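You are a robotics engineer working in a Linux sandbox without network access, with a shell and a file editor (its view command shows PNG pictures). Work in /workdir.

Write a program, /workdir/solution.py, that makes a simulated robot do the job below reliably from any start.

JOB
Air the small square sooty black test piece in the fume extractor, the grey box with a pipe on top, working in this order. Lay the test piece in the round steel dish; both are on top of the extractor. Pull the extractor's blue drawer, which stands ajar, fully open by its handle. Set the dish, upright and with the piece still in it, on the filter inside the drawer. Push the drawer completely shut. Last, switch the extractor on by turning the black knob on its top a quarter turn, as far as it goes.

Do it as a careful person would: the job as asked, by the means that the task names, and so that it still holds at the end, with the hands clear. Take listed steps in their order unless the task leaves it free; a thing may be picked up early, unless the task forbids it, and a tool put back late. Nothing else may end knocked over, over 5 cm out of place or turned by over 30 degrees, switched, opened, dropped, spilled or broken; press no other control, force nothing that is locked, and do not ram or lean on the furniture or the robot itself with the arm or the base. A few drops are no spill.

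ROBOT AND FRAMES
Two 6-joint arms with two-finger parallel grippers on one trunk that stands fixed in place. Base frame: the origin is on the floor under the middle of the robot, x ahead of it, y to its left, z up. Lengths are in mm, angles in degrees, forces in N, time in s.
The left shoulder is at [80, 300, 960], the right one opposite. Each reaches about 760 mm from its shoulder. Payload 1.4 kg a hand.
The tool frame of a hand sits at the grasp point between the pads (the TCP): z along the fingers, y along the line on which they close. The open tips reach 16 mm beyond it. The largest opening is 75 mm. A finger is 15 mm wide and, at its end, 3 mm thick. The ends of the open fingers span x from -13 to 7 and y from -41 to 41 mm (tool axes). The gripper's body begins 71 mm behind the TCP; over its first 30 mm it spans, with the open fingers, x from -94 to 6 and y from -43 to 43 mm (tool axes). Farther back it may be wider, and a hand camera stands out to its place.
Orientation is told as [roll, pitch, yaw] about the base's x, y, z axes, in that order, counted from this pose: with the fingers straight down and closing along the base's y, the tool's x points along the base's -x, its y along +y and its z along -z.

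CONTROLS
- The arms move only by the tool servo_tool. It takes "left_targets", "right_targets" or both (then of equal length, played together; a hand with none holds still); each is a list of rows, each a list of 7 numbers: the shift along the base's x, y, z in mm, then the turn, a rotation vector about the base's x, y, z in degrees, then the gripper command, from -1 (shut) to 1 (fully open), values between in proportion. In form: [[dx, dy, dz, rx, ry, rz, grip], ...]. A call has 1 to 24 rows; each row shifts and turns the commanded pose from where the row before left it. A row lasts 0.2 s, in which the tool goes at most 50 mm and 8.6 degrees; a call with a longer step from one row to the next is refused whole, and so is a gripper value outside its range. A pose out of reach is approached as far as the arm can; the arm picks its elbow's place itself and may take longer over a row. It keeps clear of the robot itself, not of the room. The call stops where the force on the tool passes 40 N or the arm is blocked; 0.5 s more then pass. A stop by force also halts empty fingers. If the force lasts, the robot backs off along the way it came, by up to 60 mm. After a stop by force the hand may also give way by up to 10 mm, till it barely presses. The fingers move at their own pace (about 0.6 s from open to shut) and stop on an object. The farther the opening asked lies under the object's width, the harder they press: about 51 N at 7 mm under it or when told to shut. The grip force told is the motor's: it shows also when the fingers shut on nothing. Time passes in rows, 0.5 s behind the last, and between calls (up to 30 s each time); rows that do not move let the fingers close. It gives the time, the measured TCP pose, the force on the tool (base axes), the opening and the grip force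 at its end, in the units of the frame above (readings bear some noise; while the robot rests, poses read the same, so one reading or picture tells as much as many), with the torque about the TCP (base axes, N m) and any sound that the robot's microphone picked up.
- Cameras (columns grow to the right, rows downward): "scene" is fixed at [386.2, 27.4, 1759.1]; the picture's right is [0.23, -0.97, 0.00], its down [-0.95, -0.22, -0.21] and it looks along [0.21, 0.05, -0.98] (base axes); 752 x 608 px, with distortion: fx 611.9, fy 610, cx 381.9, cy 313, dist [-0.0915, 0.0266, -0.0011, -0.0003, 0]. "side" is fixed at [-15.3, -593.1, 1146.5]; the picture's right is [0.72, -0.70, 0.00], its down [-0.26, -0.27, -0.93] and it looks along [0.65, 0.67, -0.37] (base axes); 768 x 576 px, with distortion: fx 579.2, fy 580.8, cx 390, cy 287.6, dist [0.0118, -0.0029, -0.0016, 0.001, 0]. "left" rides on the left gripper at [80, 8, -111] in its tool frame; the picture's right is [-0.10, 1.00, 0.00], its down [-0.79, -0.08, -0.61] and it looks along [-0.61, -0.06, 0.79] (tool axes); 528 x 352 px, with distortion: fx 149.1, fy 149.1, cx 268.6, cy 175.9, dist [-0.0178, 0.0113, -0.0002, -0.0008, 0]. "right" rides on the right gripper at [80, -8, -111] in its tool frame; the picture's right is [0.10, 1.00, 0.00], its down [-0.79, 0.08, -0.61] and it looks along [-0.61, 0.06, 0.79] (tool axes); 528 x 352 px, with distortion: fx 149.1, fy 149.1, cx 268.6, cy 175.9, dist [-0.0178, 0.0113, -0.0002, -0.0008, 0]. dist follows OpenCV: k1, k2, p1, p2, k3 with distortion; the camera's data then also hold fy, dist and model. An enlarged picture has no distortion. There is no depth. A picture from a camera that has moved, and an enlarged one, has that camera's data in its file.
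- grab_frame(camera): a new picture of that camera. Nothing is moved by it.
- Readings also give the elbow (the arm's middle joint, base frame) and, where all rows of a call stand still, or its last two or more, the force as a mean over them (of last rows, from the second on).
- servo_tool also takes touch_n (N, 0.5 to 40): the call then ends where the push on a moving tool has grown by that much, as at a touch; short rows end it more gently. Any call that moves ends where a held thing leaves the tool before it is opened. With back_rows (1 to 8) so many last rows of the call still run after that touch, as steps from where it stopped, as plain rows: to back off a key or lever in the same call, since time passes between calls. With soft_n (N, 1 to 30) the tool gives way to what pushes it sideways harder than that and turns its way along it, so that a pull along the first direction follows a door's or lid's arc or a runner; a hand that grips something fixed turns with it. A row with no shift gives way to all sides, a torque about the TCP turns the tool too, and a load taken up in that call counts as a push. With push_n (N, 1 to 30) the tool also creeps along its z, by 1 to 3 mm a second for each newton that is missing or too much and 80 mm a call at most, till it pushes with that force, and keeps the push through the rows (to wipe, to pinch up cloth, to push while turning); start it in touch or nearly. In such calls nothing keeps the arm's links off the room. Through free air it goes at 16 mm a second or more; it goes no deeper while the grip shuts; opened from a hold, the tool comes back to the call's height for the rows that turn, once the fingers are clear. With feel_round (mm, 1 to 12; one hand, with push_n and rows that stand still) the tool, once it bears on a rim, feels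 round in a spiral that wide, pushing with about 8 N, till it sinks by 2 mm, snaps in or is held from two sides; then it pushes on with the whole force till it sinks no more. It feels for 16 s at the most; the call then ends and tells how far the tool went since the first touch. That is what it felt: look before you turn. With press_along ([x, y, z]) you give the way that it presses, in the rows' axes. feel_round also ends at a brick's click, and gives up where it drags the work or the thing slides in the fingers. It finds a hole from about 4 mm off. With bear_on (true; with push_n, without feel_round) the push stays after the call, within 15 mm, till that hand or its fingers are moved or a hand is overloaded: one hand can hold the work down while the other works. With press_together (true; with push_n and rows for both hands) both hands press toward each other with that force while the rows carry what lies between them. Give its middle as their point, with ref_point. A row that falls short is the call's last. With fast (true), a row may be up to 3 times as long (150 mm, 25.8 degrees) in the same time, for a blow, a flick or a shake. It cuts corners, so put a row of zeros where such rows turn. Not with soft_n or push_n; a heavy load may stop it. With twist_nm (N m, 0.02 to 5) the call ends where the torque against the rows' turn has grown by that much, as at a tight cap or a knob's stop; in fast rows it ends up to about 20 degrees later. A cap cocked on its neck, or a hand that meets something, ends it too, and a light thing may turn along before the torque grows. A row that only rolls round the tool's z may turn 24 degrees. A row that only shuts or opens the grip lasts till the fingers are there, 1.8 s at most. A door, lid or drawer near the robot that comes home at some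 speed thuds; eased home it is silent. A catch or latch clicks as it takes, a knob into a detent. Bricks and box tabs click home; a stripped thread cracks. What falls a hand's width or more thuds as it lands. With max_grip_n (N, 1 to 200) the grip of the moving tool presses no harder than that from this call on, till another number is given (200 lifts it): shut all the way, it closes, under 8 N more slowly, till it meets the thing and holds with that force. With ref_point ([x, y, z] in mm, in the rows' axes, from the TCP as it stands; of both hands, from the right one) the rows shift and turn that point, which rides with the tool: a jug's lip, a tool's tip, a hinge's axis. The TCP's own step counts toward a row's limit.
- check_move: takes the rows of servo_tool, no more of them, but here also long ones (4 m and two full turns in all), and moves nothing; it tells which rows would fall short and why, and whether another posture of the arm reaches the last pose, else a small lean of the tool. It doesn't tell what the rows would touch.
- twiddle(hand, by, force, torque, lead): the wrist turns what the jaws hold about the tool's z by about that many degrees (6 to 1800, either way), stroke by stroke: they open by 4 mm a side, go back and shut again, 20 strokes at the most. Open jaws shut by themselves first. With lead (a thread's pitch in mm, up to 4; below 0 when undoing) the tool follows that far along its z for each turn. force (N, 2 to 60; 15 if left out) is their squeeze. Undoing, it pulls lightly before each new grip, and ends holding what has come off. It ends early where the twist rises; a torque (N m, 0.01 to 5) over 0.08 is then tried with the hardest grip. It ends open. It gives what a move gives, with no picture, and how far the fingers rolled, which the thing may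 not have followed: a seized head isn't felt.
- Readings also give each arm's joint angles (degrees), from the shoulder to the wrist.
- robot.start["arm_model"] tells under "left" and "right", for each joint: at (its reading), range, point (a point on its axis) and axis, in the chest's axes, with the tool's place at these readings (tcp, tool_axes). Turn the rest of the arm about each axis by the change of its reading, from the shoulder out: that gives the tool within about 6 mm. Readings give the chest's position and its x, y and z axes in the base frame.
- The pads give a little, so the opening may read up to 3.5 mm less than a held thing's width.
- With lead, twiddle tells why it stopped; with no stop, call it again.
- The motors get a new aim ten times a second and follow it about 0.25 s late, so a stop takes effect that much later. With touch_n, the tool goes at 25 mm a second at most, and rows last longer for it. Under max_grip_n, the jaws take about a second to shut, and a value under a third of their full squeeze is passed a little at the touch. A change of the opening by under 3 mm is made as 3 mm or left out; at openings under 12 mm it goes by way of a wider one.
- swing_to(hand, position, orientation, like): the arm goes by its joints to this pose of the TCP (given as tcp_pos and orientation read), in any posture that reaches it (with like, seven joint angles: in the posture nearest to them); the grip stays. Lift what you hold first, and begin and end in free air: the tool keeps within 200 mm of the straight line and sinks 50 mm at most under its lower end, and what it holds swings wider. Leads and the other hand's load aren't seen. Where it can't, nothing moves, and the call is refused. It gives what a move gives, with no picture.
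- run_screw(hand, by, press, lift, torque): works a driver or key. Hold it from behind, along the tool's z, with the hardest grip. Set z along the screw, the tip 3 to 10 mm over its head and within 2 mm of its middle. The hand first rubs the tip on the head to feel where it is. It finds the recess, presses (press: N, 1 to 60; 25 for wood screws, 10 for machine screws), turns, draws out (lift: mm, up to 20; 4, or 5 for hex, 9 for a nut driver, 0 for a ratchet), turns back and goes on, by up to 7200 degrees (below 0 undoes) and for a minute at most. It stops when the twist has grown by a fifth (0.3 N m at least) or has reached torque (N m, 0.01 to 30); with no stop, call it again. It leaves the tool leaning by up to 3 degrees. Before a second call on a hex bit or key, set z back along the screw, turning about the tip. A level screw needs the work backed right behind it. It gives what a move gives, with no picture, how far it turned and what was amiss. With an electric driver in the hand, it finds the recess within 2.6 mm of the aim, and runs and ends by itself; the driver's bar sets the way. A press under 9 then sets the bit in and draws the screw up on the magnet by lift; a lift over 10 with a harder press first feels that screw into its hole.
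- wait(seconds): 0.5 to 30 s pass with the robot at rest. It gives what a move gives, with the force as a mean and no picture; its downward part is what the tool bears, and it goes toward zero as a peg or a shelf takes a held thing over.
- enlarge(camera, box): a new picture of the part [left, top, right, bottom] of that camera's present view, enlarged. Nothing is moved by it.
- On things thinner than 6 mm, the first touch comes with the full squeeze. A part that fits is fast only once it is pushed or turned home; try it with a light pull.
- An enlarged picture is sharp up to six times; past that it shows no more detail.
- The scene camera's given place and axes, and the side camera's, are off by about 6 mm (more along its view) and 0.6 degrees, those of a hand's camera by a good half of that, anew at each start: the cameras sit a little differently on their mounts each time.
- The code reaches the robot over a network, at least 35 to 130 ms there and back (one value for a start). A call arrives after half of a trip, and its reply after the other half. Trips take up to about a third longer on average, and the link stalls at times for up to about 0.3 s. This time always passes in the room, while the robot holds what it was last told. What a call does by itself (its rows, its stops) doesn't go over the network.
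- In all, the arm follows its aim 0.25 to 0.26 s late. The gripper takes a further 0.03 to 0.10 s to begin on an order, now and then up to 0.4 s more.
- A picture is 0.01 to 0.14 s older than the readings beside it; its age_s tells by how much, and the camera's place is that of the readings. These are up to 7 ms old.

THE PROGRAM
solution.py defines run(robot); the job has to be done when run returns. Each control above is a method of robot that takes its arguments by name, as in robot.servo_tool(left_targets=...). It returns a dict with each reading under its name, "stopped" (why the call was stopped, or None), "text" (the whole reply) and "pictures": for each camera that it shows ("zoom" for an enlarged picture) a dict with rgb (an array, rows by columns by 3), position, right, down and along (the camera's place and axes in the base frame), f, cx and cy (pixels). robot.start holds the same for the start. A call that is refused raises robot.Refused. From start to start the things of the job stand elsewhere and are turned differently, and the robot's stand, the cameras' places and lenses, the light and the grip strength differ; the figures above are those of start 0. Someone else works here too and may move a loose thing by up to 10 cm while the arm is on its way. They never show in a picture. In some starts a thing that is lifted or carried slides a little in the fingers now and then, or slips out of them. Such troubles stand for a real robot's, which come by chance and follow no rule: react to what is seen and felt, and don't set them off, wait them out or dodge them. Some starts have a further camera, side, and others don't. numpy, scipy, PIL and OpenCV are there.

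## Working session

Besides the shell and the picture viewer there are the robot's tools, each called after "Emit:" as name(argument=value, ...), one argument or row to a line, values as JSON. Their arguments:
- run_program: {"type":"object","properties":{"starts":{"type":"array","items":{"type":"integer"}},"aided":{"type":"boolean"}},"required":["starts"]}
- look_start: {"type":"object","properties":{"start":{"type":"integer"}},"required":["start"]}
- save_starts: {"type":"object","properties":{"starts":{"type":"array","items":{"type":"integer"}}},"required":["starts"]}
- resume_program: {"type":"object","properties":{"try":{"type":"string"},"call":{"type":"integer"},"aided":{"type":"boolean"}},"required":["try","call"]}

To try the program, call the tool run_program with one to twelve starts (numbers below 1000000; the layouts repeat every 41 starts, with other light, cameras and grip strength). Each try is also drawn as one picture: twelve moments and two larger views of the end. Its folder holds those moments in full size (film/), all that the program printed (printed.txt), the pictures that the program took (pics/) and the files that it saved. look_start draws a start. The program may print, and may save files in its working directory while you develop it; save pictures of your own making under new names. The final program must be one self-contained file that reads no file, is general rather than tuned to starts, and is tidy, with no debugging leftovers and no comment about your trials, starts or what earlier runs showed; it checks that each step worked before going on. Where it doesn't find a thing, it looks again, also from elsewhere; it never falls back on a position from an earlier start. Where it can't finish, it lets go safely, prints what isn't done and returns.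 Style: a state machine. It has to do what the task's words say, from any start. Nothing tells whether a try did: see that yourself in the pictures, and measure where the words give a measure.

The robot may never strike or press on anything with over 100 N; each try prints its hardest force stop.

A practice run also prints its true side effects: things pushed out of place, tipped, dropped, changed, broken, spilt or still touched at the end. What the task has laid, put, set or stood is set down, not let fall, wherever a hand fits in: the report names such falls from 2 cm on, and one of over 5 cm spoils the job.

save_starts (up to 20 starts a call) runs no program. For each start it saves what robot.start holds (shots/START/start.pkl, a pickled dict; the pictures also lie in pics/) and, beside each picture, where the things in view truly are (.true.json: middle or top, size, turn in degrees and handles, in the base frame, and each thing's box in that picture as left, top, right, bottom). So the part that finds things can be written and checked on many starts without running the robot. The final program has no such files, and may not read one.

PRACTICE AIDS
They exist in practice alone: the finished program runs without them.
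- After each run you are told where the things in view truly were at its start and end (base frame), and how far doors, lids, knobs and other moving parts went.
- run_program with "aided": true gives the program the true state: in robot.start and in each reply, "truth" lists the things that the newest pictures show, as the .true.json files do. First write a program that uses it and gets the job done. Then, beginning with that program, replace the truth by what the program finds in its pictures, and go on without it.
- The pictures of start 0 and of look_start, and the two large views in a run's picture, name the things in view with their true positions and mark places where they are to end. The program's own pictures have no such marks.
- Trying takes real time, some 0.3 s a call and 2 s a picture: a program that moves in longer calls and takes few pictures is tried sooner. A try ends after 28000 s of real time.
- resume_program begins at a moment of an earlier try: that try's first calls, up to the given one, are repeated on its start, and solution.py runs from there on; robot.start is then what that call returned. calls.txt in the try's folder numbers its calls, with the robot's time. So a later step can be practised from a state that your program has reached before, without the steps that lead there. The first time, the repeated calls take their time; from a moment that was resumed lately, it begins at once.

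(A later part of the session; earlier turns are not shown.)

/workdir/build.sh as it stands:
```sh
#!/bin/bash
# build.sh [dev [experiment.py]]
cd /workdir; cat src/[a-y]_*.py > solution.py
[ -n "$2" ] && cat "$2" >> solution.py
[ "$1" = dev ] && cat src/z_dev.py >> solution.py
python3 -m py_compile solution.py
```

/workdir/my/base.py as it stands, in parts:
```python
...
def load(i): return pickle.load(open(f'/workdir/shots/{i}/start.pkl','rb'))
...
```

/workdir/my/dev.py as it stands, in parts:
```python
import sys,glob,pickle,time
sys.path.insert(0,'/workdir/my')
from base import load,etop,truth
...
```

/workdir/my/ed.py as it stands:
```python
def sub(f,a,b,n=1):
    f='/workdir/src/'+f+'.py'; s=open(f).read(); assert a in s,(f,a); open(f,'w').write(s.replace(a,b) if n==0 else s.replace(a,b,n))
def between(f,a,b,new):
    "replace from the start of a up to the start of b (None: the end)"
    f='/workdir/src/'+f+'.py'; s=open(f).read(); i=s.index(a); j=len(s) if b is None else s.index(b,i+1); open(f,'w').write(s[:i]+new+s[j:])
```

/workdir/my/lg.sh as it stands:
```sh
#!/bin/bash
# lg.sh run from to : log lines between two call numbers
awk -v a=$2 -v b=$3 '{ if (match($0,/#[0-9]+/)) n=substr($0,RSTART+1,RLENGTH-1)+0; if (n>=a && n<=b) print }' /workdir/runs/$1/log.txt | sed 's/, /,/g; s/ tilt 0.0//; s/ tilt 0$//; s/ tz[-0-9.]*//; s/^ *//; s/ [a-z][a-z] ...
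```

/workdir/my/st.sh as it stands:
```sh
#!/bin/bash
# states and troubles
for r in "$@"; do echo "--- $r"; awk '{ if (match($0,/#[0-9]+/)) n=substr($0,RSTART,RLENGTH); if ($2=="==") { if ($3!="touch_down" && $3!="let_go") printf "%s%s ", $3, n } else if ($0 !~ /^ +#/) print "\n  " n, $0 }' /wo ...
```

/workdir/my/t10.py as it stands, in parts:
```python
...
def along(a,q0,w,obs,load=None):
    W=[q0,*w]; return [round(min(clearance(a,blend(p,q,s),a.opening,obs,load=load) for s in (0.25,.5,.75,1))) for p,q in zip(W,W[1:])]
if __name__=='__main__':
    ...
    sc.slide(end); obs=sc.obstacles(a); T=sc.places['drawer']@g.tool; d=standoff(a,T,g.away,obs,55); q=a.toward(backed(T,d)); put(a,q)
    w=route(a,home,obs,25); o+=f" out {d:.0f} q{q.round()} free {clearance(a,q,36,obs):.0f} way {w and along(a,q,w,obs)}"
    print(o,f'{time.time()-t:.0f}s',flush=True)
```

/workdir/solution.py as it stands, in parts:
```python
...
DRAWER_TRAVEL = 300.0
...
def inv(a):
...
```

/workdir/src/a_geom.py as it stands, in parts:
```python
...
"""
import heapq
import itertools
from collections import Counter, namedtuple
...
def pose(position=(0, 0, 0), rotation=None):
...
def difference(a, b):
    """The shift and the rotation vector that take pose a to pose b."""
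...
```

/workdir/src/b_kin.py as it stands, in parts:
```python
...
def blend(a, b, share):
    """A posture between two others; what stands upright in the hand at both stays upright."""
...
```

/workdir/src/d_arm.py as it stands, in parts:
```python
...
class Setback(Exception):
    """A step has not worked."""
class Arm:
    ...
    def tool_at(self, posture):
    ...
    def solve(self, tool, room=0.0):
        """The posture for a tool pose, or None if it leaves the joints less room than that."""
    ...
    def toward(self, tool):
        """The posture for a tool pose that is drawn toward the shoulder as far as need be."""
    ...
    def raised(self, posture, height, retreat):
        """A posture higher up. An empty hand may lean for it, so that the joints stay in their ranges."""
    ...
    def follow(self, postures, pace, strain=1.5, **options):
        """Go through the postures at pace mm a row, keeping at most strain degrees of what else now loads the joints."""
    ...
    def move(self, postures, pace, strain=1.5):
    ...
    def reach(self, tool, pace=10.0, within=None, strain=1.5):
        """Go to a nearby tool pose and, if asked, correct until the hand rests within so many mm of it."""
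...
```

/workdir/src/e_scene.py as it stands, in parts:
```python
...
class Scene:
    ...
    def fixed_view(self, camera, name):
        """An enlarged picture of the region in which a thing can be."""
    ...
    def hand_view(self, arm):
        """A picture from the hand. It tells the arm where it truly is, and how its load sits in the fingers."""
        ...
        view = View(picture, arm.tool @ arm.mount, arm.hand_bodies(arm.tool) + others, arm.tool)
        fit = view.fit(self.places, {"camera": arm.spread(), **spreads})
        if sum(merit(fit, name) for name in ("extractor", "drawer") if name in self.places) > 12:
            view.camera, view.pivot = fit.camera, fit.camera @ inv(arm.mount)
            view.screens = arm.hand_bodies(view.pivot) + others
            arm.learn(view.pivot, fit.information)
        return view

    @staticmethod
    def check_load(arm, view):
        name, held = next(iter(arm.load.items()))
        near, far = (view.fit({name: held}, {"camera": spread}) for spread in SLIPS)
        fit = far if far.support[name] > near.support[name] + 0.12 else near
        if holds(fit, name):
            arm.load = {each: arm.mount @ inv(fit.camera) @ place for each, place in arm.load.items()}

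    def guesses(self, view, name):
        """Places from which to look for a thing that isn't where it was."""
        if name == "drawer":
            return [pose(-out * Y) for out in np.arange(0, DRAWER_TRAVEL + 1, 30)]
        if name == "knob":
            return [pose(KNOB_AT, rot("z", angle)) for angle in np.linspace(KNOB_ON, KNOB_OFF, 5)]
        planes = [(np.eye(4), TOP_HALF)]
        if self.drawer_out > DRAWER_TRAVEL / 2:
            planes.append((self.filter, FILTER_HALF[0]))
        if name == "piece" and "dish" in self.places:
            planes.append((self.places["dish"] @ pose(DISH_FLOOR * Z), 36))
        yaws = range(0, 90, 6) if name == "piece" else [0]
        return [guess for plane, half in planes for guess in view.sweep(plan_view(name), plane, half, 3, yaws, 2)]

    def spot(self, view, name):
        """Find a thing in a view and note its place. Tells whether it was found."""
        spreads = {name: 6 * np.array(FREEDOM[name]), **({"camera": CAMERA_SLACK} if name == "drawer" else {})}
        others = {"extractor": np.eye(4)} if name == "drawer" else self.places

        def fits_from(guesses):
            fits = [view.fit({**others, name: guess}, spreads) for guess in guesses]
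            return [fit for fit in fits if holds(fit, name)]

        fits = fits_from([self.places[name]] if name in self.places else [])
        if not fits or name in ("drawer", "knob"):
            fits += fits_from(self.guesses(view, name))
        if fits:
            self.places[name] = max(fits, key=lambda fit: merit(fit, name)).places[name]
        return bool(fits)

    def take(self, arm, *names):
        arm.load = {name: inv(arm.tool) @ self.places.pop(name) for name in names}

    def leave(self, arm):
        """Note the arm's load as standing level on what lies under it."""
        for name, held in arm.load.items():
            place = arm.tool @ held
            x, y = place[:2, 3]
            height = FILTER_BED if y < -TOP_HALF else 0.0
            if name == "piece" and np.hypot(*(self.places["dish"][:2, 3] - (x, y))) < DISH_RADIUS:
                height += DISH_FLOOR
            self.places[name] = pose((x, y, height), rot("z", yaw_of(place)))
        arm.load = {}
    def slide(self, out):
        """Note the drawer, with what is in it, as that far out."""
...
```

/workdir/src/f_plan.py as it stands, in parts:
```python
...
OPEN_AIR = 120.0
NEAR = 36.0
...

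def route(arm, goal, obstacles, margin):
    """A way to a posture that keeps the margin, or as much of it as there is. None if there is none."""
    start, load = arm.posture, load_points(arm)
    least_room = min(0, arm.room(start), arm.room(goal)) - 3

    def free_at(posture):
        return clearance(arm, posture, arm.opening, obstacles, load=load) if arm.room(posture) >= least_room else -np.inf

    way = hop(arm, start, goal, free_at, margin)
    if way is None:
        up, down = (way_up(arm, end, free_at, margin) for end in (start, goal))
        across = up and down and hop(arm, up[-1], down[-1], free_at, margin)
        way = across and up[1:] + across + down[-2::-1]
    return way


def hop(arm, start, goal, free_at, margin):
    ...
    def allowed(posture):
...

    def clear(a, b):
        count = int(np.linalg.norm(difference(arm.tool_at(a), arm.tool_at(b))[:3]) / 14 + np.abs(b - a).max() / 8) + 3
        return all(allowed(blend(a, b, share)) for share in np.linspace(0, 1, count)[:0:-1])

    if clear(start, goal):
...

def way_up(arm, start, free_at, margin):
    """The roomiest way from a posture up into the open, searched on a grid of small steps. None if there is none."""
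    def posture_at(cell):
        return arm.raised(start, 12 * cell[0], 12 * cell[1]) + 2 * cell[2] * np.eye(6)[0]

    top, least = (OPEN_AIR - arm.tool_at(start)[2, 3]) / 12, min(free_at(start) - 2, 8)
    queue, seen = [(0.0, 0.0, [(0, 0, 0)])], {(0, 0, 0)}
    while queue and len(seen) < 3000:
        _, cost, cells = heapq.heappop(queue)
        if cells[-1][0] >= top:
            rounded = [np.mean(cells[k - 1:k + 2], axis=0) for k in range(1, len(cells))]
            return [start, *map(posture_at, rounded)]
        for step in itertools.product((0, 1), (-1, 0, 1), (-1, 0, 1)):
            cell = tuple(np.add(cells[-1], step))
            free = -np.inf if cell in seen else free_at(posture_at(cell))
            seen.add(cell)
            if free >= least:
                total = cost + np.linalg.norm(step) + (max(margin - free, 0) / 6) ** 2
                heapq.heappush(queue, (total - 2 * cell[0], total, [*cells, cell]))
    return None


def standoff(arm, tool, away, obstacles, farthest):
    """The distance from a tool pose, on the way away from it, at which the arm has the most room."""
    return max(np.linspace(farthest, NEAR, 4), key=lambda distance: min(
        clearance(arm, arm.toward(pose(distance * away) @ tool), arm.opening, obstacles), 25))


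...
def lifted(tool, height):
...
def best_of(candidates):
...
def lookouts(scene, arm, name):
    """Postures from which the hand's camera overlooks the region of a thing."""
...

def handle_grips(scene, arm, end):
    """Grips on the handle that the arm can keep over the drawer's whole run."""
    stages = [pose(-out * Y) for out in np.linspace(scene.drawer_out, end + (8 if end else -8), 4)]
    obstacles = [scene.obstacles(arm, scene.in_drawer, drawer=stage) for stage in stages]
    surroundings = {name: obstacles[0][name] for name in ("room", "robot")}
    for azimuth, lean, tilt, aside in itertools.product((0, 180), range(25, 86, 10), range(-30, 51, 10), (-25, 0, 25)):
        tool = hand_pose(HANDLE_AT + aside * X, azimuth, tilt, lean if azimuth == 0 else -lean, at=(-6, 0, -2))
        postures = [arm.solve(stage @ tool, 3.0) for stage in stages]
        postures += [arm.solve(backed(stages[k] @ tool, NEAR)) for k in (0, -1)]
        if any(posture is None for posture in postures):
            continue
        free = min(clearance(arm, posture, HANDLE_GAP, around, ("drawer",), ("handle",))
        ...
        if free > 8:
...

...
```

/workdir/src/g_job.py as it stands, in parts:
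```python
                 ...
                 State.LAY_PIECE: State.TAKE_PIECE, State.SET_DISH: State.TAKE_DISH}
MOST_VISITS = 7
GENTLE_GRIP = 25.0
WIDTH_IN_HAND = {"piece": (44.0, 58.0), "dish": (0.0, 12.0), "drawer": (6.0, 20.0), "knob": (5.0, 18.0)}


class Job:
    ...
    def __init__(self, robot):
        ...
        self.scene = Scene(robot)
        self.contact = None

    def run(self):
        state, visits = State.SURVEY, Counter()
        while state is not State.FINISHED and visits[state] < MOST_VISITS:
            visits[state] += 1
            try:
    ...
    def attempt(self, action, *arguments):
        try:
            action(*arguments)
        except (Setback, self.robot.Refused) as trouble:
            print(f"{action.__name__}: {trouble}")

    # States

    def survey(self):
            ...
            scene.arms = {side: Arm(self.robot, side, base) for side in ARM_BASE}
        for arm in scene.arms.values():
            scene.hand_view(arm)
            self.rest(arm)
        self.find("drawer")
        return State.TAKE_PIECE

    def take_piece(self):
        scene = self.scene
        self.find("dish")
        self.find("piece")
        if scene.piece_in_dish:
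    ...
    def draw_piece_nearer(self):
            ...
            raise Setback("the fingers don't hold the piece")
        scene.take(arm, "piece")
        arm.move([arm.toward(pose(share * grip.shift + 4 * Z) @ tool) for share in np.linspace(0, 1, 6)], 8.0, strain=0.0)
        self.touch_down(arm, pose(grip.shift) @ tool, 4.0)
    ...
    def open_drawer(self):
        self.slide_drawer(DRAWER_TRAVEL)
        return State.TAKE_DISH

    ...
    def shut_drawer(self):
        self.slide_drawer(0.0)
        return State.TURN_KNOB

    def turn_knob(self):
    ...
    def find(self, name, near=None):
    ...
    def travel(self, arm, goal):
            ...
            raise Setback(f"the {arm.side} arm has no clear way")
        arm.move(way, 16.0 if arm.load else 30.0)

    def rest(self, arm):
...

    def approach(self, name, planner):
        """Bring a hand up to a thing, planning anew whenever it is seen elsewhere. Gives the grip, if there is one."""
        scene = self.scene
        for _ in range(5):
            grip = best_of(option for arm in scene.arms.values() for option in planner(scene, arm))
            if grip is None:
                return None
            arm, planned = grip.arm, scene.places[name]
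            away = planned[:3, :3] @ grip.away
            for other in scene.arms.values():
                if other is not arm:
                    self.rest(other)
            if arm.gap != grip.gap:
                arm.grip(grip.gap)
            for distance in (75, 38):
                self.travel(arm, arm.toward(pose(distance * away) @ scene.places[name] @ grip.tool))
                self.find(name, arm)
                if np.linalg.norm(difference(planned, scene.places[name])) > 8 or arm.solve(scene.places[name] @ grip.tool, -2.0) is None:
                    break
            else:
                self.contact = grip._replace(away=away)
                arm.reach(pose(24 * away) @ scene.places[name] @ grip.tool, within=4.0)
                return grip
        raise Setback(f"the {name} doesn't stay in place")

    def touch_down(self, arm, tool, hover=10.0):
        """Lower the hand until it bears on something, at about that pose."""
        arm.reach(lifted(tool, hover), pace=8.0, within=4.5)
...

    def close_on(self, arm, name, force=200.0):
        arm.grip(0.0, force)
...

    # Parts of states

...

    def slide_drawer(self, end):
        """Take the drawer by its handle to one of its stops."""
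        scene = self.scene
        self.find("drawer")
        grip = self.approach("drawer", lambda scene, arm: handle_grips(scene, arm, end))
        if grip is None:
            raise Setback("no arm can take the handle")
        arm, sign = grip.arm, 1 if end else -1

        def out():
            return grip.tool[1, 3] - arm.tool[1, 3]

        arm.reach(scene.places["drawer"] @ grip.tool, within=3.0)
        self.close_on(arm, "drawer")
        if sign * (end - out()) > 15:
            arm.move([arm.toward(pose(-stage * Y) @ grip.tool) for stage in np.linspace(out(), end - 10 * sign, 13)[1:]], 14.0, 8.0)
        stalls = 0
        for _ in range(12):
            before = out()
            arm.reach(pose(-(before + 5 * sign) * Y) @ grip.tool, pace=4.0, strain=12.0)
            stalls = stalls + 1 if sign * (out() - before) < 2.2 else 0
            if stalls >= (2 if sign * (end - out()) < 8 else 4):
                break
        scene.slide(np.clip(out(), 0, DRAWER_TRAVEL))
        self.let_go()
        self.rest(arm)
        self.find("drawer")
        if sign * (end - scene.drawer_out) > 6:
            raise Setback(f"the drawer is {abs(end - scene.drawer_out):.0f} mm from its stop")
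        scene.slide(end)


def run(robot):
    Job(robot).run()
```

```bash
cd /workdir/my && cat > /tmp/e.py <<'E'
import sys; sys.path.insert(0,'/workdir/my')
from ed import *
sub('a_geom','import heapq\n','')
between('f_plan','def way_up','def standoff','''def way_up(arm, start, free_at, margin):
    """A way that brings the hand aside and then up into the open, bettered by random changes. None if there is none."""
    chance, start_free = np.random.default_rng(0), free_at(start)
    sizes = np.array([20, 40, 8, 0, 0, 0] if arm.load else [20, 40, 8, 20, 15, 25])
    best, best_change, best_free = None, np.zeros(6), -np.inf
    for scale in np.r_[0, chance.uniform(0.1, 1.0, 500)]:
        change = best_change + scale * sizes * chance.standard_normal(6)
        aside = raised(start, *change[:2]) + np.insert(change[2:], 1, (0, 0))
        way = [start, aside, arm.raised(aside, max(OPEN_AIR - arm.tool_at(aside)[2, 3], 0), 0)]
        stages = [*between(arm, *way[1:]), *between(arm, *way[:2])]
        frees = list(itertools.takewhile(lambda free: free > best_free, map(free_at, chance.permutation(stages))))
        if len(frees) == len(stages):
            best, best_change, best_free = way, change, min(frees)
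        if best_free >= min(margin, start_free - 1):
            break
    return best if best_free >= min(8, start_free - 2) else None


''')
sub('f_plan','''    def clear(a, b):
        count = int(np.linalg.norm(difference(arm.tool_at(a), arm.tool_at(b))[:3]) / 14 + np.abs(b - a).max() / 8) + 3
        return all(allowed(blend(a, b, share)) for share in np.linspace(0, 1, count)[:0:-1])
''','''    def clear(a, b):
        return all(map(allowed, between(arm, a, b)))
''')
sub('f_plan','def route(','''def between(arm, a, b):
    """Closely spaced postures from b back to just before a."""
    count = int(np.linalg.norm(difference(arm.tool_at(a), arm.tool_at(b))[:3]) / 14 + np.abs(b - a).max() / 8) + 3
    return (blend(a, b, share) for share in np.linspace(0, 1, count)[:0:-1])


def route(''')
E
python3 /tmp/e.py; sed -i 's/for s in (0.25,.5,.75,1)/for s in np.linspace(0,1,30)[1:]/; s/way {w and along(a,q,w,obs)}"/way {w and along(a,q,w,obs)} {w and w[0].round()}"/' t10.py;  export OMP_NUM_THREADS=1; python3 t10.py 3 8 1 > /tmp/o0 & python3 t10.py 4 12 29 > /tmp/o1; wait; cat /tmp/o0 /tmp/o1 | sed 's/, /,/g'
```

```text
3 300 r 51 z[-0.34,0.66,-0.66] x19 in 75 [29] out 42 q[-53.  65. 124.  24.  38.  28.] free 21 way None None 11s
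3 0 r 49 z[-0.34,0.66,-0.66] x19 in 36 None out 55 q[  2.  64. 114. -18.  45. -47.] free 33 way [42] [ 0.  4. 99. 76. -0.  0.] 13s
8 300 r 61 z[0.0,0.57,-0.82] x19 in 75 [52] out 49 q[-40.  51. 134.  -8.  35.  -6.] free 28 way [27,27,34,156,156] [-44.  51. 128. -20.  46.  16.] 5s
8 0 r 58 z[-0.34,0.66,-0.66] x-6 in 49 [156,156,30,30,27] out 55 q[ -1.  72.  86.   4.  46. -44.] free 33 way [43] [  0.   4. 100.  77.  -0.   0.] 7s
1 300 r 65 z[0.0,0.57,-0.82] x-6 in 75 [52] out 55 q[-29.  49. 140. -20.  33. -19.] free 34 way [27,26,45,125,125] [-27.  47. 141. -22.  35. -16.] 6s
1 0 r 62 z[0.17,0.42,-0.89] x-6 in 62 [125,125,72,36,27] out 55 q[ 18.  61.  92.   1.   2. -66.] free 31 way [43] [  0.   4. 100.  77.  -0.   0.] 4s
4 300 r 56 z[-0.17,0.7,-0.7] x-6 in 75 [52] out 42 q[-44.  60. 135.  -2.  44.   8.] free 24 way None None 10s
4 0 r 56 z[-0.17,0.7,-0.7] x-6 in 49 [124,124,21,21,21] out 55 q[  7.  63. 112. -27.  34. -58.] free 34 way [44] [ -0.   4. 100.  77.  -0.   0.] 6s
12 300 r 63 z[0.0,0.57,-0.82] x19 in 75 [52] out 49 q[-27.  50. 145. -28.  33. -22.] free 28 way [26,25,29,92,92] [-27.  47. 141. -28.  32. -13.] 10s
12 0 r 60 z[-0.34,0.66,-0.66] x-6 in 49 [92,92,30,27,25] out 55 q[  8.  72.  87.  -6.  42. -55.] free 33 way [44] [  0.   4. 100.  76.  -0.   0.] 8s
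29 300 r 66 z[-0.17,0.56,-0.81] x-6 in 75 [51] out 55 q[-17.  51. 137. -16.  35. -28.] free 30 way [31,26,28,53,53] [-10.  52. 129.   9.  29. -26.] 4s
29 0 r 64 z[0.17,0.42,-0.89] x-6 in 62 [53,53,48,35,31] out 55 q[ 26.  65.  82.   6.  -2. -73.] free 31 way [43] [ -0.   4. 100.  77.   0.   0.] 6s
```

```bash
cd /workdir/my && cat > /tmp/e.py <<'E'
import sys; sys.path.insert(0,'/workdir/my')
from ed import *
between('f_plan','def way_up','def standoff','''def way_up(arm, start, free_at, margin):
    """A way that brings the hand aside and then up into the open, bettered by random changes. None if there is none."""
    chance, start_free = np.random.default_rng(0), free_at(start)
    sizes = np.array([15, 40, 8, 0, 0, 0] if arm.load else [15, 40, 8, 20, 15, 25])
    best, best_change, best_cost = None, np.zeros(6), np.inf
    for scale in np.r_[0, chance.uniform(0.1, 1.2, 400)]:
        change = best_change + scale * sizes * chance.standard_normal(6) * chance.integers(2, size=6)
        aside = raised(start, *change[:2]) + np.insert(change[2:], 1, (0, 0))
        way = [start, aside, arm.raised(aside, max(OPEN_AIR - arm.tool_at(aside)[2, 3], 0), 0)]
        cost = 0.0
        for stage in chance.permutation([*between(arm, *way[1:]), *between(arm, *way[:2])]):
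            cost += max(min(margin, start_free) - free_at(stage), 0) ** 2
            if cost >= best_cost:
                break
        else:
            best, best_change, best_cost = way, change, cost
        if best_cost < 10:
            break
    return best if best_cost < 100 else None


''')
E
python3 /tmp/e.py; export OMP_NUM_THREADS=1; python3 t10.py 3 8 1 > /tmp/o0 & python3 t10.py 4 12 29 > /tmp/o1; wait; cat /tmp/o0 /tmp/o1 | sed 's/, /,/g'
```

```text
3 300 r 51 z[-0.34,0.66,-0.66] x19 in 75 [29] out 42 q[-53.  65. 124.  24.  38.  28.] free 21 way None None 19s
3 0 r 49 z[-0.34,0.66,-0.66] x19 in 36 None out 55 q[  2.  64. 114. -18.  45. -47.] free 33 way [42] [ 0.  4. 99. 76. -0.  0.] 16s
8 300 r 61 z[0.0,0.57,-0.82] x19 in 75 [52] out 49 q[-40.  51. 134.  -8.  35.  -6.] free 28 way [25,35,47,156,156] [-40.  50. 126.  -4.  21.  -9.] 6s
8 0 r 58 z[-0.34,0.66,-0.66] x-6 in 49 [156,156,33,25,23] out 55 q[ -1.  72.  86.   4.  46. -44.] free 33 way [43] [  0.   4. 100.  77.  -0.   0.] 8s
1 300 r 65 z[0.0,0.57,-0.82] x-6 in 75 [52] out 55 q[-29.  49. 140. -20.  33. -19.] free 34 way [31,33,38,125,125] [-29.  45. 141. -23.  20. -22.] 5s
1 0 r 62 z[0.17,0.42,-0.89] x-6 in 62 [125,125,67,46,31] out 55 q[ 18.  61.  92.   1.   2. -66.] free 31 way [43] [  0.   4. 100.  77.  -0.   0.] 3s
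4 300 r 56 z[-0.17,0.7,-0.7] x-6 in 75 [52] out 42 q[-44.  60. 135.  -2.  44.   8.] free 24 way [23,26,32,124,124] [-44.  51. 139. -25.  34. -23.] 17s
4 0 r 56 z[-0.17,0.7,-0.7] x-6 in 49 [124,124,21,21,19] out 55 q[  7.  63. 112. -27.  34. -58.] free 34 way [44] [ -0.   4. 100.  77.  -0.   0.] 14s
12 300 r 63 z[0.0,0.57,-0.82] x19 in 75 [52] out 49 q[-27.  50. 145. -28.  33. -22.] free 28 way [27,27,30,92,92] [-27.  45. 147. -32.  19. -25.] 6s
12 0 r 60 z[-0.34,0.66,-0.66] x-6 in 49 [92,92,42,36,24] out 55 q[  8.  72.  87.  -6.  42. -55.] free 33 way [44] [  0.   4. 100.  76.  -0.   0.] 7s
29 300 r 66 z[-0.17,0.56,-0.81] x-6 in 75 [51] out 55 q[-17.  51. 137. -16.  35. -28.] free 30 way [26,26,37,53,53] [ -7.  48. 135.   0.  35. -28.] 6s
29 0 r 64 z[0.17,0.42,-0.89] x-6 in 62 [53,53,51,43,31] out 55 q[ 26.  65.  82.   6.  -2. -73.] free 31 way [43] [ -0.   4. 100.  77.   0.   0.] 6s
```

```bash
cd /workdir/my && ./lg.sh 011_start6 126 156 260; cat ../runs/011_start6/printed.txt | head; ./lg.sh 011_start22 1 200 260 | grep -E 'load'
```

```text
#126 spot piece fixed True 0.95/40 [-122.0,-57.0,13.5] yaw 32 true [-122.2,-57.3,14.0] yaw 33
#127 l n6 d[0,0,0] at [-459.4,-211.4,187.4] q[0,3,100,77,0,0] F[-1,0,-2] o28.4 
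#128 l n12 d[285,-67,-79] at [-211.0,-58.9,114.8] q[-3,54,43,65,-3,49] F[-13,1,-4] o28.4 
#129 look l  jump [1.1,0.7,2.7,0.1,-0.1,0.2] ex0.80/139 di0.58/96 pi0.64/40
#129 spot dish hand True 0.57/96 [-121.6,-56.9,0.0] yaw 0 true [-121.5,-56.6,0.0] yaw -23
#130 l n3 d[4,-6,-45] at [-203.0,-59.6,73.4] q[-4,55,50,57,-2,50] F[-13,0,-1] o28.4 
#131 look l  jump [-0.5,-0.1,-0.5,-0.2,0.1,0.1] ex0.80/126 di0.55/84 pi0.61/40
#131 spot dish hand True 0.54/84 [-121.8,-57.2,0.0] yaw 0 true [-121.5,-56.6,0.0] yaw -23
#132 l n3 d[2,-4,-15] at [-199.9,-59.1,60.4] q[-4,56,50,56,-2,50] F[-2,2,2] o28.4 
#133 l n6 d[5,-6,-25] at [-193.0,-59.7,30.4] q[-4,59,52,51,-2,50] F[8,0,0] o28.4 
#134 l n4 d[3,-1,13] at [-190.8,-58.6,38.3] q[-4,59,50,52,-2,50] F[-6,2,-1] o28.4 
#135 l n6 d[0,0,0] at [-187.8,-61.0,39.9] q[-5,59,50,52,-3,50] F[2,-1,0] o3.2 
#136 l n11 d[13,-6,51] at [-194.4,-65.3,49.3] q[-5,59,47,57,-2,50] F[0,0,-7] o3.2 
#137 l n4 d[7,-2,14] at [-184.1,-55.0,78.3] q[-4,57,45,56,-2,50] F[13,-1,0] o10.1 
#138 l n6 d[-9,-3,-25] at [-191.8,-63.3,60.5] q[-5,58,47,57,-2,50] F[-7,0,-3] o2.3 
#139 load dish 0.55/78 [-1.4,-0.6,5.7,-3.6,8.4,-0.8] 0.57/79 [-3.6,-1.3,7.9,-3.0,9.0,0.9] [-127.1,-64.9,10.6] yaw -1 tilt 9.8 true [-119.4,-58.7,6.0] yaw -16 tilt 9 lead [-0.1,-1.5,-1.8,-1.7,-1.4,0.3] [0.0,-1.3,-0.8,-1.7,-1.4,0.4]
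#139 look l  jump [-0.5,0.4,-0.9,0.1,0.2,0.0] ex0.80/124
[312s] == set_dish
#140 l n19 d[-69,-226,55] at [-86.4,-266.9,92.5] q[-30,55,46,56,1,51] F[7,-4,-4] o2.3 
#141 l n19 d[-27,-70,-207] at [-66.2,-334.0,-99.6] q[-37,69,65,20,3,52] F[-5,3,-1] o2.3 
#142 load dish 0.41/79 [0.7,-0.0,3.5,-4.0,2.7,1.1] 0.55/79 [-4.0,-0.6,13.6,-3.9,4.1,1.8] [-1.9,-359.9,-161.4] yaw -32 tilt 6.7 true [0.1,-362.0,-161.0] yaw -45 tilt 6 lead [-0.1,-1.5,-1.8,-3.8,-1.4,0.4] [0.0,-1.3,-0.8,-2.5,-1.0,0.6]
#142 look l  jump [-1.3,0.2,-2.9,0.7,0.4,-0.3] ex0.91/2 dr0.64/78
#143 l n4 d[-5,-3,-4] at [-77.4,-337.8,-129.7] q[-38,68,78,2,4,54] F[2,-1,-6] o2.3 
#144 load dish 0.56/79 [-0.0,-1.1,1.8,0.0,-0.1,0.1] 0.56/80 [-1.3,-1.4,3.6,0.6,0.1,0.9] [-5.5,-361.7,-186.9] yaw -31 tilt 1.5 true [-7.7,-361.3,-183.0] yaw -44 tilt 2 lead [-0.1,-2.2,-1.6,-5.3,-1.4,1.0] [0.0,-1.3,-0.8,-3.0,-0.9,0.7]
#144 look l  jump [-1.2,2.0,-0.4,0.4,0.3,0.2] ex0.85/2 dr0.65/78
[324s] == touch_down
#145 l n2 d[-1,-1,-5] at [-73.8,-336.4,-128.2] q[-38,68,78,1,3,54] F[2,-2,-6] o2.3 
#146 l n5 d[4,-4,-14] at [-69.3,-337.0,-134.5] q[-38,69,77,0,3,55] F[-8,6,1] o2.3 
#147 l n5 d[-6,7,-9] at [-70.4,-336.1,-136.0] q[-38,69,78,-1,3,54] F[-4,4,0] o2.3 
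#148 l n2 d[-1,-1,-2] at [-73.8,-336.4,-140.4] q[-38,69,78,-1,3,54] F[-8,6,1] o2.3 
#149 l n3 d[3,-3,-1] at [-71.5,-337.1,-143.2] q[-38,70,77,-1,3,54] F[-5,3,0] o2.3 
#150 l n3 d[-2,4,-6] at [-71.5,-336.1,-144.5] q[-38,70,77,-1,3,54] F[-1,1,-1] o2.3 
[332s] == let_go
#151 l n12 d[-27,28,-38] at [-74.4,-336.0,-148.0] q[-38,71,77,-1,3,54] F[-3,2,2] o2.2 
#152 l n6 d[0,0,0] at [-73.7,-335.6,-147.6] q[-38,71,77,-2,4,54] F[0,1,0] o28.1 
#153 l n9 d[-4,16,65] at [-93.2,-330.0,-97.3] q[-37,60,86,2,3,53] F[5,-3,-4] o28.1 
#154 l n24 d[-176,347,274] at [-456.2,-212.8,187.8] q[0,4,99,77,0,0] F[4,-1,1] o28.1 
#155 spot dish fixed True 0.47/120 [2.5,-361.5,-195.0] yaw -30 true [2.2,-361.3,-195.0] yaw -43
#156 spot piece fixed True 0.94/40 0.96/30 [30.2,-361.7,-181.5] yaw 13 true [30.5,-361.3,-181.0] yaw 13
[344s] == shut_drawer
#23 load piece 0.63/28 [2.7,0.1,-0.1,0.1,-4.2,-0.2] 0.95/22 [-5.7,0.5,-1.8,0.2,11.7,0.2] [-31.7,51.7,18.4] yaw 90 tilt 0.6 true [-33.0,51.0,16.0] yaw 0 tilt 1 lead [0.0,-1.1,0.7,-1.0,-0.2,0.0] [0.0,-0.6,-0.3,-0.3,0.2,0.0]
#25 load piece 0.74/24 [-2.2,-0.3,1.8,-0.5,-0.2,0.3] 0.77/24 [-3.2,-0.4,3.6,-0.8,-0.9,0.3] [-36.3,-135.1,56.3] yaw 29 tilt 0.2 true [-41.0,-136.0,58.0] yaw 29 tilt 0 lead [0.0,-1.1,0.7,-1.0,-0.2,0.0] [0.0,-0.4,-0.3,-0.5,-0.0,0.0]
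#81 load dish 0.66/79 [-3.7,1.0,-1.0,2.1,1.0,1.2] 0.67/80 [-5.8,1.5,-0.8,2.1,1.5,-0.3] [-36.4,-135.9,14.5] yaw -1 tilt 3.5 true [-36.0,-136.0,12.0] yaw 21 tilt 4 lead [0.1,-1.1,-1.0,0.2,1.9,-0.2] [0.0,-0.9,-0.6,-0.5,2.0,-0.4]
#84 load dish 0.53/79 [-1.7,-1.3,4.9,0.8,1.7,1.3] 0.54/79 [-3.1,-0.0,8.3,0.1,1.4,0.5] [1.3,-366.4,-152.2] yaw -1 tilt 2.8 true [-2.0,-363.0,-148.0] yaw 22 tilt 1 lead [0.1,-1.1,-1.0,0.9,3.2,-0.2] [0.0,-0.8,-0.3,0.8,2.0,-0.4]
#86 load dish 0.59/79 [-0.2,0.0,0.5,-0.0,0.1,0.1] 0.58/79 [-0.2,0.1,1.1,-0.2,-0.1,0.0] [-2.9,-357.5,-178.0] yaw -59 tilt 0.9 true [-4.0,-356.0,-173.0] yaw -37 tilt 1 lead [0.1,-1.2,-0.8,-2.8,2.4,-1.0] [0.0,-0.8,-0.4,-1.9,1.5,-0.5]
```

```bash
cd /workdir/my && cat > /tmp/e.py <<'E'
import sys; sys.path.insert(0,'/workdir/my')
from ed import *
between('f_plan','def handle_grips','    surroundings =','''def handle_grips(scene, arm):
    """Grips on the handle that the arm can keep over the drawer's whole run."""
    stages = [pose(-out * Y) for out in np.linspace(-8, DRAWER_TRAVEL + 8, 4)]
    obstacles = [scene.obstacles(arm, scene.in_drawer, drawer=stage) for stage in stages]
''')
sub('g_job','''        self.contact = None

    def run''','''        self.contact = None
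        self.taken_from = None
        self.handle_grip = None
        self.at_handle = None

    def run''')
sub('g_job','MOST_VISITS = 7','MOST_VISITS = 9')
sub('g_job','''        try:
            action(*arguments)
        except (Setback, self.robot.Refused) as trouble:
            print(f"{action.__name__}: {trouble}")
''','''        """Run an action that may fail. Tells whether it worked."""
        try:
            action(*arguments)
        except (Setback, self.robot.Refused) as trouble:
            print(f"{action.__name__}: {trouble}")
            return False
        return True
''')
sub('g_job','''        for arm in scene.arms.values():
            self.rest(arm)
        for camera in scene.cameras:
            yield scene.fixed_view(camera, name)
        for arm in scene.arms.values():
            for posture in lookouts(scene, arm, name):
                self.travel(arm, posture)
                yield scene.hand_view(arm)
            self.rest(arm)
''','''        free_arms = [arm for arm in scene.arms.values() if self.attempt(self.rest, arm)]
        for camera in scene.cameras:
            yield scene.fixed_view(camera, name)
        for arm in scene.arms.values():
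            yield scene.hand_view(arm)
        for arm in free_arms:
            for posture in lookouts(scene, arm, name):
                self.travel(arm, posture)
                yield scene.hand_view(arm)
            self.rest(arm)
''')
sub('g_job','''        arm.move(way, 16.0 if arm.load else 30.0)
''','''        if arm is self.at_handle:
            self.at_handle = None
        arm.move(way, 16.0 if arm.load else 30.0)
''')
between('g_job','    def approach','    def touch_down','''    def approach(self, name, planner):
        """Bring a hand up to a thing, planning anew whenever it is seen elsewhere. Gives the grip, if there is one."""
        scene = self.scene
        for _ in range(5):
            grip = best_of((rating - LEAVING_HANDLE * (arm is self.at_handle), grip)
                           for arm in scene.arms.values() for rating, grip in planner(scene, arm))
            if grip is None:
                return None
            arm, planned = grip.arm, scene.places[name]
            away = planned[:3, :3] @ grip.away
            for other in scene.arms.values():
                if other not in (arm, self.at_handle):
                    self.rest(other)
            if arm.gap != grip.gap:
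                arm.grip(grip.gap)
            for distance in (standoff(arm, planned @ grip.tool, away, scene.obstacles(arm), 75.0), NEAR):
                self.travel(arm, arm.toward(pose(distance * away) @ scene.places[name] @ grip.tool))
                self.find(name, arm)
                if np.linalg.norm(difference(planned, scene.places[name])) > 8 or arm.solve(scene.places[name] @ grip.tool, -2.0) is None:
                    break
            else:
                self.contact = grip._replace(away=away)
                arm.reach(pose(24 * away) @ scene.places[name] @ grip.tool, within=4.0)
                return grip
        raise Setback(f"the {name} doesn't stay in place")

''')
between('g_job','    def close_on','    # Parts of states','''    @staticmethod
    def close_on(arm, name, force=200.0):
        arm.grip(0.0, force)
        least, most = WIDTH_IN_HAND[name]
        if not least <= arm.opening <= most:
            raise Setback(f"the fingers don't hold the {name}")

    @staticmethod
    def still_holds(arm):
        return bool(arm.load) and arm.opening >= WIDTH_IN_HAND[next(iter(arm.load))][0]

    def lift(self, arm, name, *inside):
        self.taken_from = self.scene.places[name]
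        self.scene.take(arm, name, *inside)
        arm.reach(lifted(arm.tool, 22), pace=6.0, within=12.0, strain=0.0)
        if not self.still_holds(arm):
            raise Setback(f"the {name} has slipped out")
        self.scene.hand_view(arm)

    def let_go(self, gap=None):
        """Ease the arm's pressure, open the fingers and back off."""
        (arm, _, usual, away, _), self.contact = self.contact, None
        self.scene.leave(arm)
        arm.follow([arm.posture], 5.0, strain=0.0)
        if arm.gap != (gap or usual):
            arm.grip(gap or usual)
        tool = arm.tool
        distances = np.linspace(0, standoff(arm, tool, away, self.scene.obstacles(arm), 55.0), 4)[1:]
        arm.move([arm.toward(pose(distance * away) @ tool) for distance in distances], 10.0, strain=0.0)

    def put_back(self, arm):
        tool = self.taken_from @ inv(next(iter(arm.load.values())))
        self.travel(arm, arm.toward(lifted(tool, 20)))
        self.touch_down(arm, tool)

    def recover(self):
        """After a setback, put back what is still held and get clear."""
        if self.contact:
            if self.still_holds(self.contact.arm):
                self.attempt(self.put_back, self.contact.arm)
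            self.let_go()

''')
between('g_job','    def slide_drawer','def run(robot)','''    def slide_drawer(self, end):
        """Take the drawer by its handle to one of its stops. The hand then waits by the handle."""
        scene = self.scene
        self.find("drawer")
        grip = self.handle_grip or best_of(option for arm in scene.arms.values() for option in handle_grips(scene, arm))
        if grip is None:
            raise Setback("no arm can take the handle")
        self.handle_grip = self.approach("drawer", lambda *_: [(0.0, grip)])
        arm, sign = grip.arm, 1 if end else -1

        def out():
            return grip.tool[1, 3] - arm.tool[1, 3]

        arm.reach(scene.places["drawer"] @ grip.tool, within=3.0)
        self.close_on(arm, "drawer")
        if sign * (end - out()) > 15:
            arm.move([arm.toward(pose(-stage * Y) @ grip.tool) for stage in np.linspace(out(), end - 10 * sign, 13)[1:]], 14.0, 8.0)
        stalls = 0
        for _ in range(12):
            before = out()
            arm.reach(pose(-(before + 5 * sign) * Y) @ grip.tool, pace=4.0, strain=12.0)
            stalls = stalls + 1 if sign * (out() - before) < 2.2 else 0
            if stalls >= (2 if sign * (end - out()) < 8 else 4):
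                break
        scene.slide(np.clip(out(), 0, DRAWER_TRAVEL))
        self.let_go()
        self.at_handle = arm
        self.find("drawer")
        if sign * (end - scene.drawer_out) > 6:
            raise Setback(f"the drawer is {abs(end - scene.drawer_out):.0f} mm from its stop")
        scene.slide(end)


''')
sub('g_job','''        self.slide_drawer(DRAWER_TRAVEL)
''','''        if self.scene.drawer_out < DRAWER_TRAVEL - 1:
            self.slide_drawer(DRAWER_TRAVEL)
''')
sub('g_job','GENTLE_GRIP = 25.0\n','GENTLE_GRIP = 25.0\nLEAVING_HANDLE = 25.0\n')
sub('g_job','"dish": (0.0, 12.0)','"dish": (0.8, 12.0)')
sub('g_job','''        scene.take(arm, "piece")
''','''        self.taken_from = scene.places["piece"]
        scene.take(arm, "piece")
''')
sub('g_job','''        self.slide_drawer(0.0)
''','''        self.slide_drawer(0.0)
        self.attempt(self.rest, self.at_handle)
''')
E
python3 /tmp/e.py; cd ..; ./build.sh dev
```

```text
(no output)
```

Emit:
run_program(
  starts=[3,4,22,30],
  aided=true,
)

```text
start 3: the program ran to its end; ended at 548 s after 203 calls; force stops 0; side effects: none; picture: runs/014_start3/film.png
truly, at the start (base frame, mm): sooty test piece middle [610.0, 287.0, 804.0], turned -32.0 degrees; steel parts dish middle [602.0, 87.0, 821.0], turned 63.0 degrees; filter drawer middle [441.0, -68.0, 607.0], slid to 60.0 (shut 0.0, open 300.0); used filter middle [516.0, 7.0, 584.0], turned -45.0 degrees; extractor switch middle [410.0, 85.0, 811.0], turned to 0.0 degrees (shut 0.0, open 90.0)
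truly, at the end (base frame, mm): sooty test piece middle [360.0, -166.0, 623.0], turned -21.0 degrees; steel parts dish middle [351.0, -165.0, 626.0], turned 65.0 degrees; filter drawer middle [271.0, -238.0, 607.0], slid to 300.0 (shut 0.0, open 300.0); used filter middle [346.0, -163.0, 584.0], turned -45.0 degrees; extractor switch middle [410.0, 85.0, 811.0], turned to 0.0 degrees (shut 0.0, open 90.0); fire extinguisher middle [48.0, -615.0, 809.0], turned -135.0 degrees
truly, parts that move: filter drawer slides from 0 (shut) to 300 (open) mm: 60 at the start, 60 to 300 on the way, 300 at the end; extractor switch turns from 0 (shut) to 90 (open) degrees: 0 at the start, 0 to 0 on the way, 0 at the end

start 4: the program ran to its end; ended at 629 s after 289 calls; force stops 0; side effects: none; picture: runs/014_start4/film.png
truly, at the start (base frame, mm): sooty test piece middle [673.0, 221.0, 804.0], turned -91.0 degrees; steel parts dish middle [626.0, 59.0, 821.0], turned 130.0 degrees; filter drawer middle [511.0, -68.0, 607.0], slid to 60.0 (shut 0.0, open 300.0); used filter middle [587.0, 7.0, 584.0], turned -45.0 degrees; extractor switch middle [481.0, 85.0, 811.0], turned to 0.0 degrees (shut 0.0, open 90.0); fire extinguisher middle [119.0, -615.0, 809.0], turned -135.0 degrees
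truly, at the end (base frame, mm): sooty test piece middle [455.0, -166.0, 623.0], turned -87.0 degrees; steel parts dish middle [429.0, -158.0, 626.0], turned 154.0 degrees; filter drawer middle [342.0, -238.0, 607.0], slid to 299.6 (shut 0.0, open 300.0); used filter middle [418.0, -162.0, 584.0], turned -45.0 degrees; extractor switch middle [481.0, 85.0, 811.0], turned to 0.0 degrees (shut 0.0, open 90.0); fire extinguisher middle [119.0, -615.0, 809.0], turned -135.0 degrees
truly, parts that move: filter drawer slides from 0 (shut) to 300 (open) mm: 60 at the start, 59.9 to 300 on the way, 299.6 at the end; extractor switch turns from 0 (shut) to 90 (open) degrees: 0 at the start, 0 to 0 on the way, 0 at the end

start 22: the program ran to its end; ended at 290 s after 165 calls; force stops 0; side effects: none; picture: runs/014_start22/film.png
truly, at the start (base frame, mm): sooty test piece middle [427.0, 693.0, 804.0], turned 90.0 degrees; steel parts dish middle [424.0, 505.0, 821.0], turned -64.0 degrees; filter drawer middle [460.0, 413.0, 607.0], slid to 60.0 (shut 0.0, open 300.0); used filter middle [460.0, 520.0, 584.0], turned 0.0 degrees; extractor switch middle [330.0, 500.0, 811.0], turned to 0.0 degrees (shut 0.0, open 90.0); fire extinguisher middle [569.0, -251.0, 809.0], turned -90.0 degrees
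truly, at the end (base frame, mm): filter drawer middle [460.0, 473.0, 607.0], slid to -0.0 (shut 0.0, open 300.0); extractor switch middle [330.0, 500.0, 811.0], turned to 90.0 degrees (shut 0.0, open 90.0); fire extinguisher middle [569.0, -251.0, 809.0], turned -90.0 degrees
truly, parts that move: filter drawer slides from 0 (shut) to 300 (open) mm: 60 at the start, -0 to 300 on the way, -0 at the end; extractor switch turns from 0 (shut) to 90 (open) degrees: 0 at the start, 0 to 90 on the way, 90 at the end

start 30: the program ran to its end; ended at 330 s after 185 calls; force stops 1, the hardest at 54 N; side effects: none; picture: runs/014_start30/film.png
truly, at the start (base frame, mm): sooty test piece middle [791.0, 228.0, 804.0], turned -130.0 degrees; steel parts dish middle [640.0, 166.0, 821.0], turned 28.0 degrees; filter drawer middle [582.0, -68.0, 607.0], slid to 60.0 (shut 0.0, open 300.0); used filter middle [658.0, 7.0, 584.0], turned -45.0 degrees; extractor switch middle [552.0, 85.0, 811.0], turned to 0.0 degrees (shut 0.0, open 90.0); fire extinguisher middle [190.0, -615.0, 809.0], turned -135.0 degrees
truly, at the end (base frame, mm): sooty test piece middle [701.0, 50.0, 623.0], turned -122.0 degrees; steel parts dish middle [704.0, 50.0, 626.0], turned 10.0 degrees; filter drawer middle [625.0, -26.0, 607.0], slid to -0.0 (shut 0.0, open 300.0); used filter middle [700.0, 50.0, 584.0], turned -45.0 degrees; extractor switch middle [552.0, 85.0, 811.0], turned to 89.3 degrees (shut 0.0, open 90.0); fire extinguisher middle [190.0, -615.0, 809.0], turned -135.0 degrees
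truly, parts that move: filter drawer slides from 0 (shut) to 300 (open) mm: 60 at the start, -0 to 300 on the way, -0 at the end; extractor switch turns from 0 (shut) to 90 (open) degrees: 0 at the start, 0 to 90 on the way, 89.3 at the end
```

```bash
cd /workdir/my; ./st.sh 014_start3 014_start4 014_start22 014_start30
```

```text
--- 014_start3
survey take_piece#6 lay_piece#20 open_drawer#36 take_dish#60 set_dish#72 
  #87 [244s] rest: the right arm has no clear way
  #99 [286s] SET_DISH: the dish isn't in sight
take_dish#99 
  #100 [302s] rest: the right arm has no clear way
  #112 [344s] TAKE_DISH: the dish isn't in sight
take_dish#112 
  #113 [365s] rest: the right arm has no clear way
  #125 [399s] TAKE_DISH: the dish isn't in sight
take_dish#125 
  #126 [422s] rest: the right arm has no clear way
  #138 [459s] TAKE_DISH: the dish isn't in sight
take_dish#138 
  #139 [475s] rest: the right arm has no clear way
  #151 [505s] TAKE_DISH: the dish isn't in sight
take_dish#151 
  #152 [524s] rest: the right arm has no clear way
  #164 [561s] TAKE_DISH: the dish isn't in sight
take_dish#164 
  #165 [574s] rest: the right arm has no clear way
  #177 [607s] TAKE_DISH: the dish isn't in sight
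take_dish#177 
  #178 [622s] rest: the right arm has no clear way
  #190 [653s] TAKE_DISH: the dish isn't in sight
take_dish#190 
  #191 [668s] rest: the right arm has no clear way
  #203 [698s] TAKE_DISH: the dish isn't in sight
  #203 [712s] rest: the right arm has no clear way
  #203 [712s] Not done: setting the dish on the filter, shutting the drawer, switching the extractor on
  #203 real 712s
--- 014_start4
survey take_piece#7 lay_piece#25 open_drawer#38 take_dish#59 set_dish#75 
  #121 [345s] SET_DISH: the dish isn't in sight
take_dish#121 
  #142 [395s] TAKE_DISH: the dish isn't in sight
take_dish#142 
  #163 [447s] TAKE_DISH: the dish isn't in sight
take_dish#163 
  #184 [492s] TAKE_DISH: the dish isn't in sight
take_dish#184 
  #205 [541s] TAKE_DISH: the dish isn't in sight
take_dish#205 
  #226 [592s] TAKE_DISH: the dish isn't in sight
take_dish#226 
  #247 [637s] TAKE_DISH: the dish isn't in sight
take_dish#247 
  #268 [684s] TAKE_DISH: the dish isn't in sight
take_dish#268 
  #289 [736s] TAKE_DISH: the dish isn't in sight
  #289 [736s] Not done: setting the dish on the filter, shutting the drawer, switching the extractor on
  #289 real 736s
--- 014_start22
survey take_piece#6 lay_piece#23 open_drawer#39 take_dish#67 set_dish#80 shut_drawer#97 turn_knob#123 
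  #165 [378s] The job is done.
  #165 real 378s
--- 014_start30
survey take_piece#7 draw_piece_nearer#9 take_piece#32 lay_piece#54 open_drawer#66 
  #82 [213s] OPEN_DRAWER: the right arm was stopped: stopped in row 3 (right hand): the force on the tool passed its limit at 54 N (the readings are from after the stop); the commanded pose is now the measured one
open_drawer#85 take_dish#106 set_dish#121 shut_drawer#138 turn_knob#157 
  #185 [421s] The job is done.
  #185 real 421s
```

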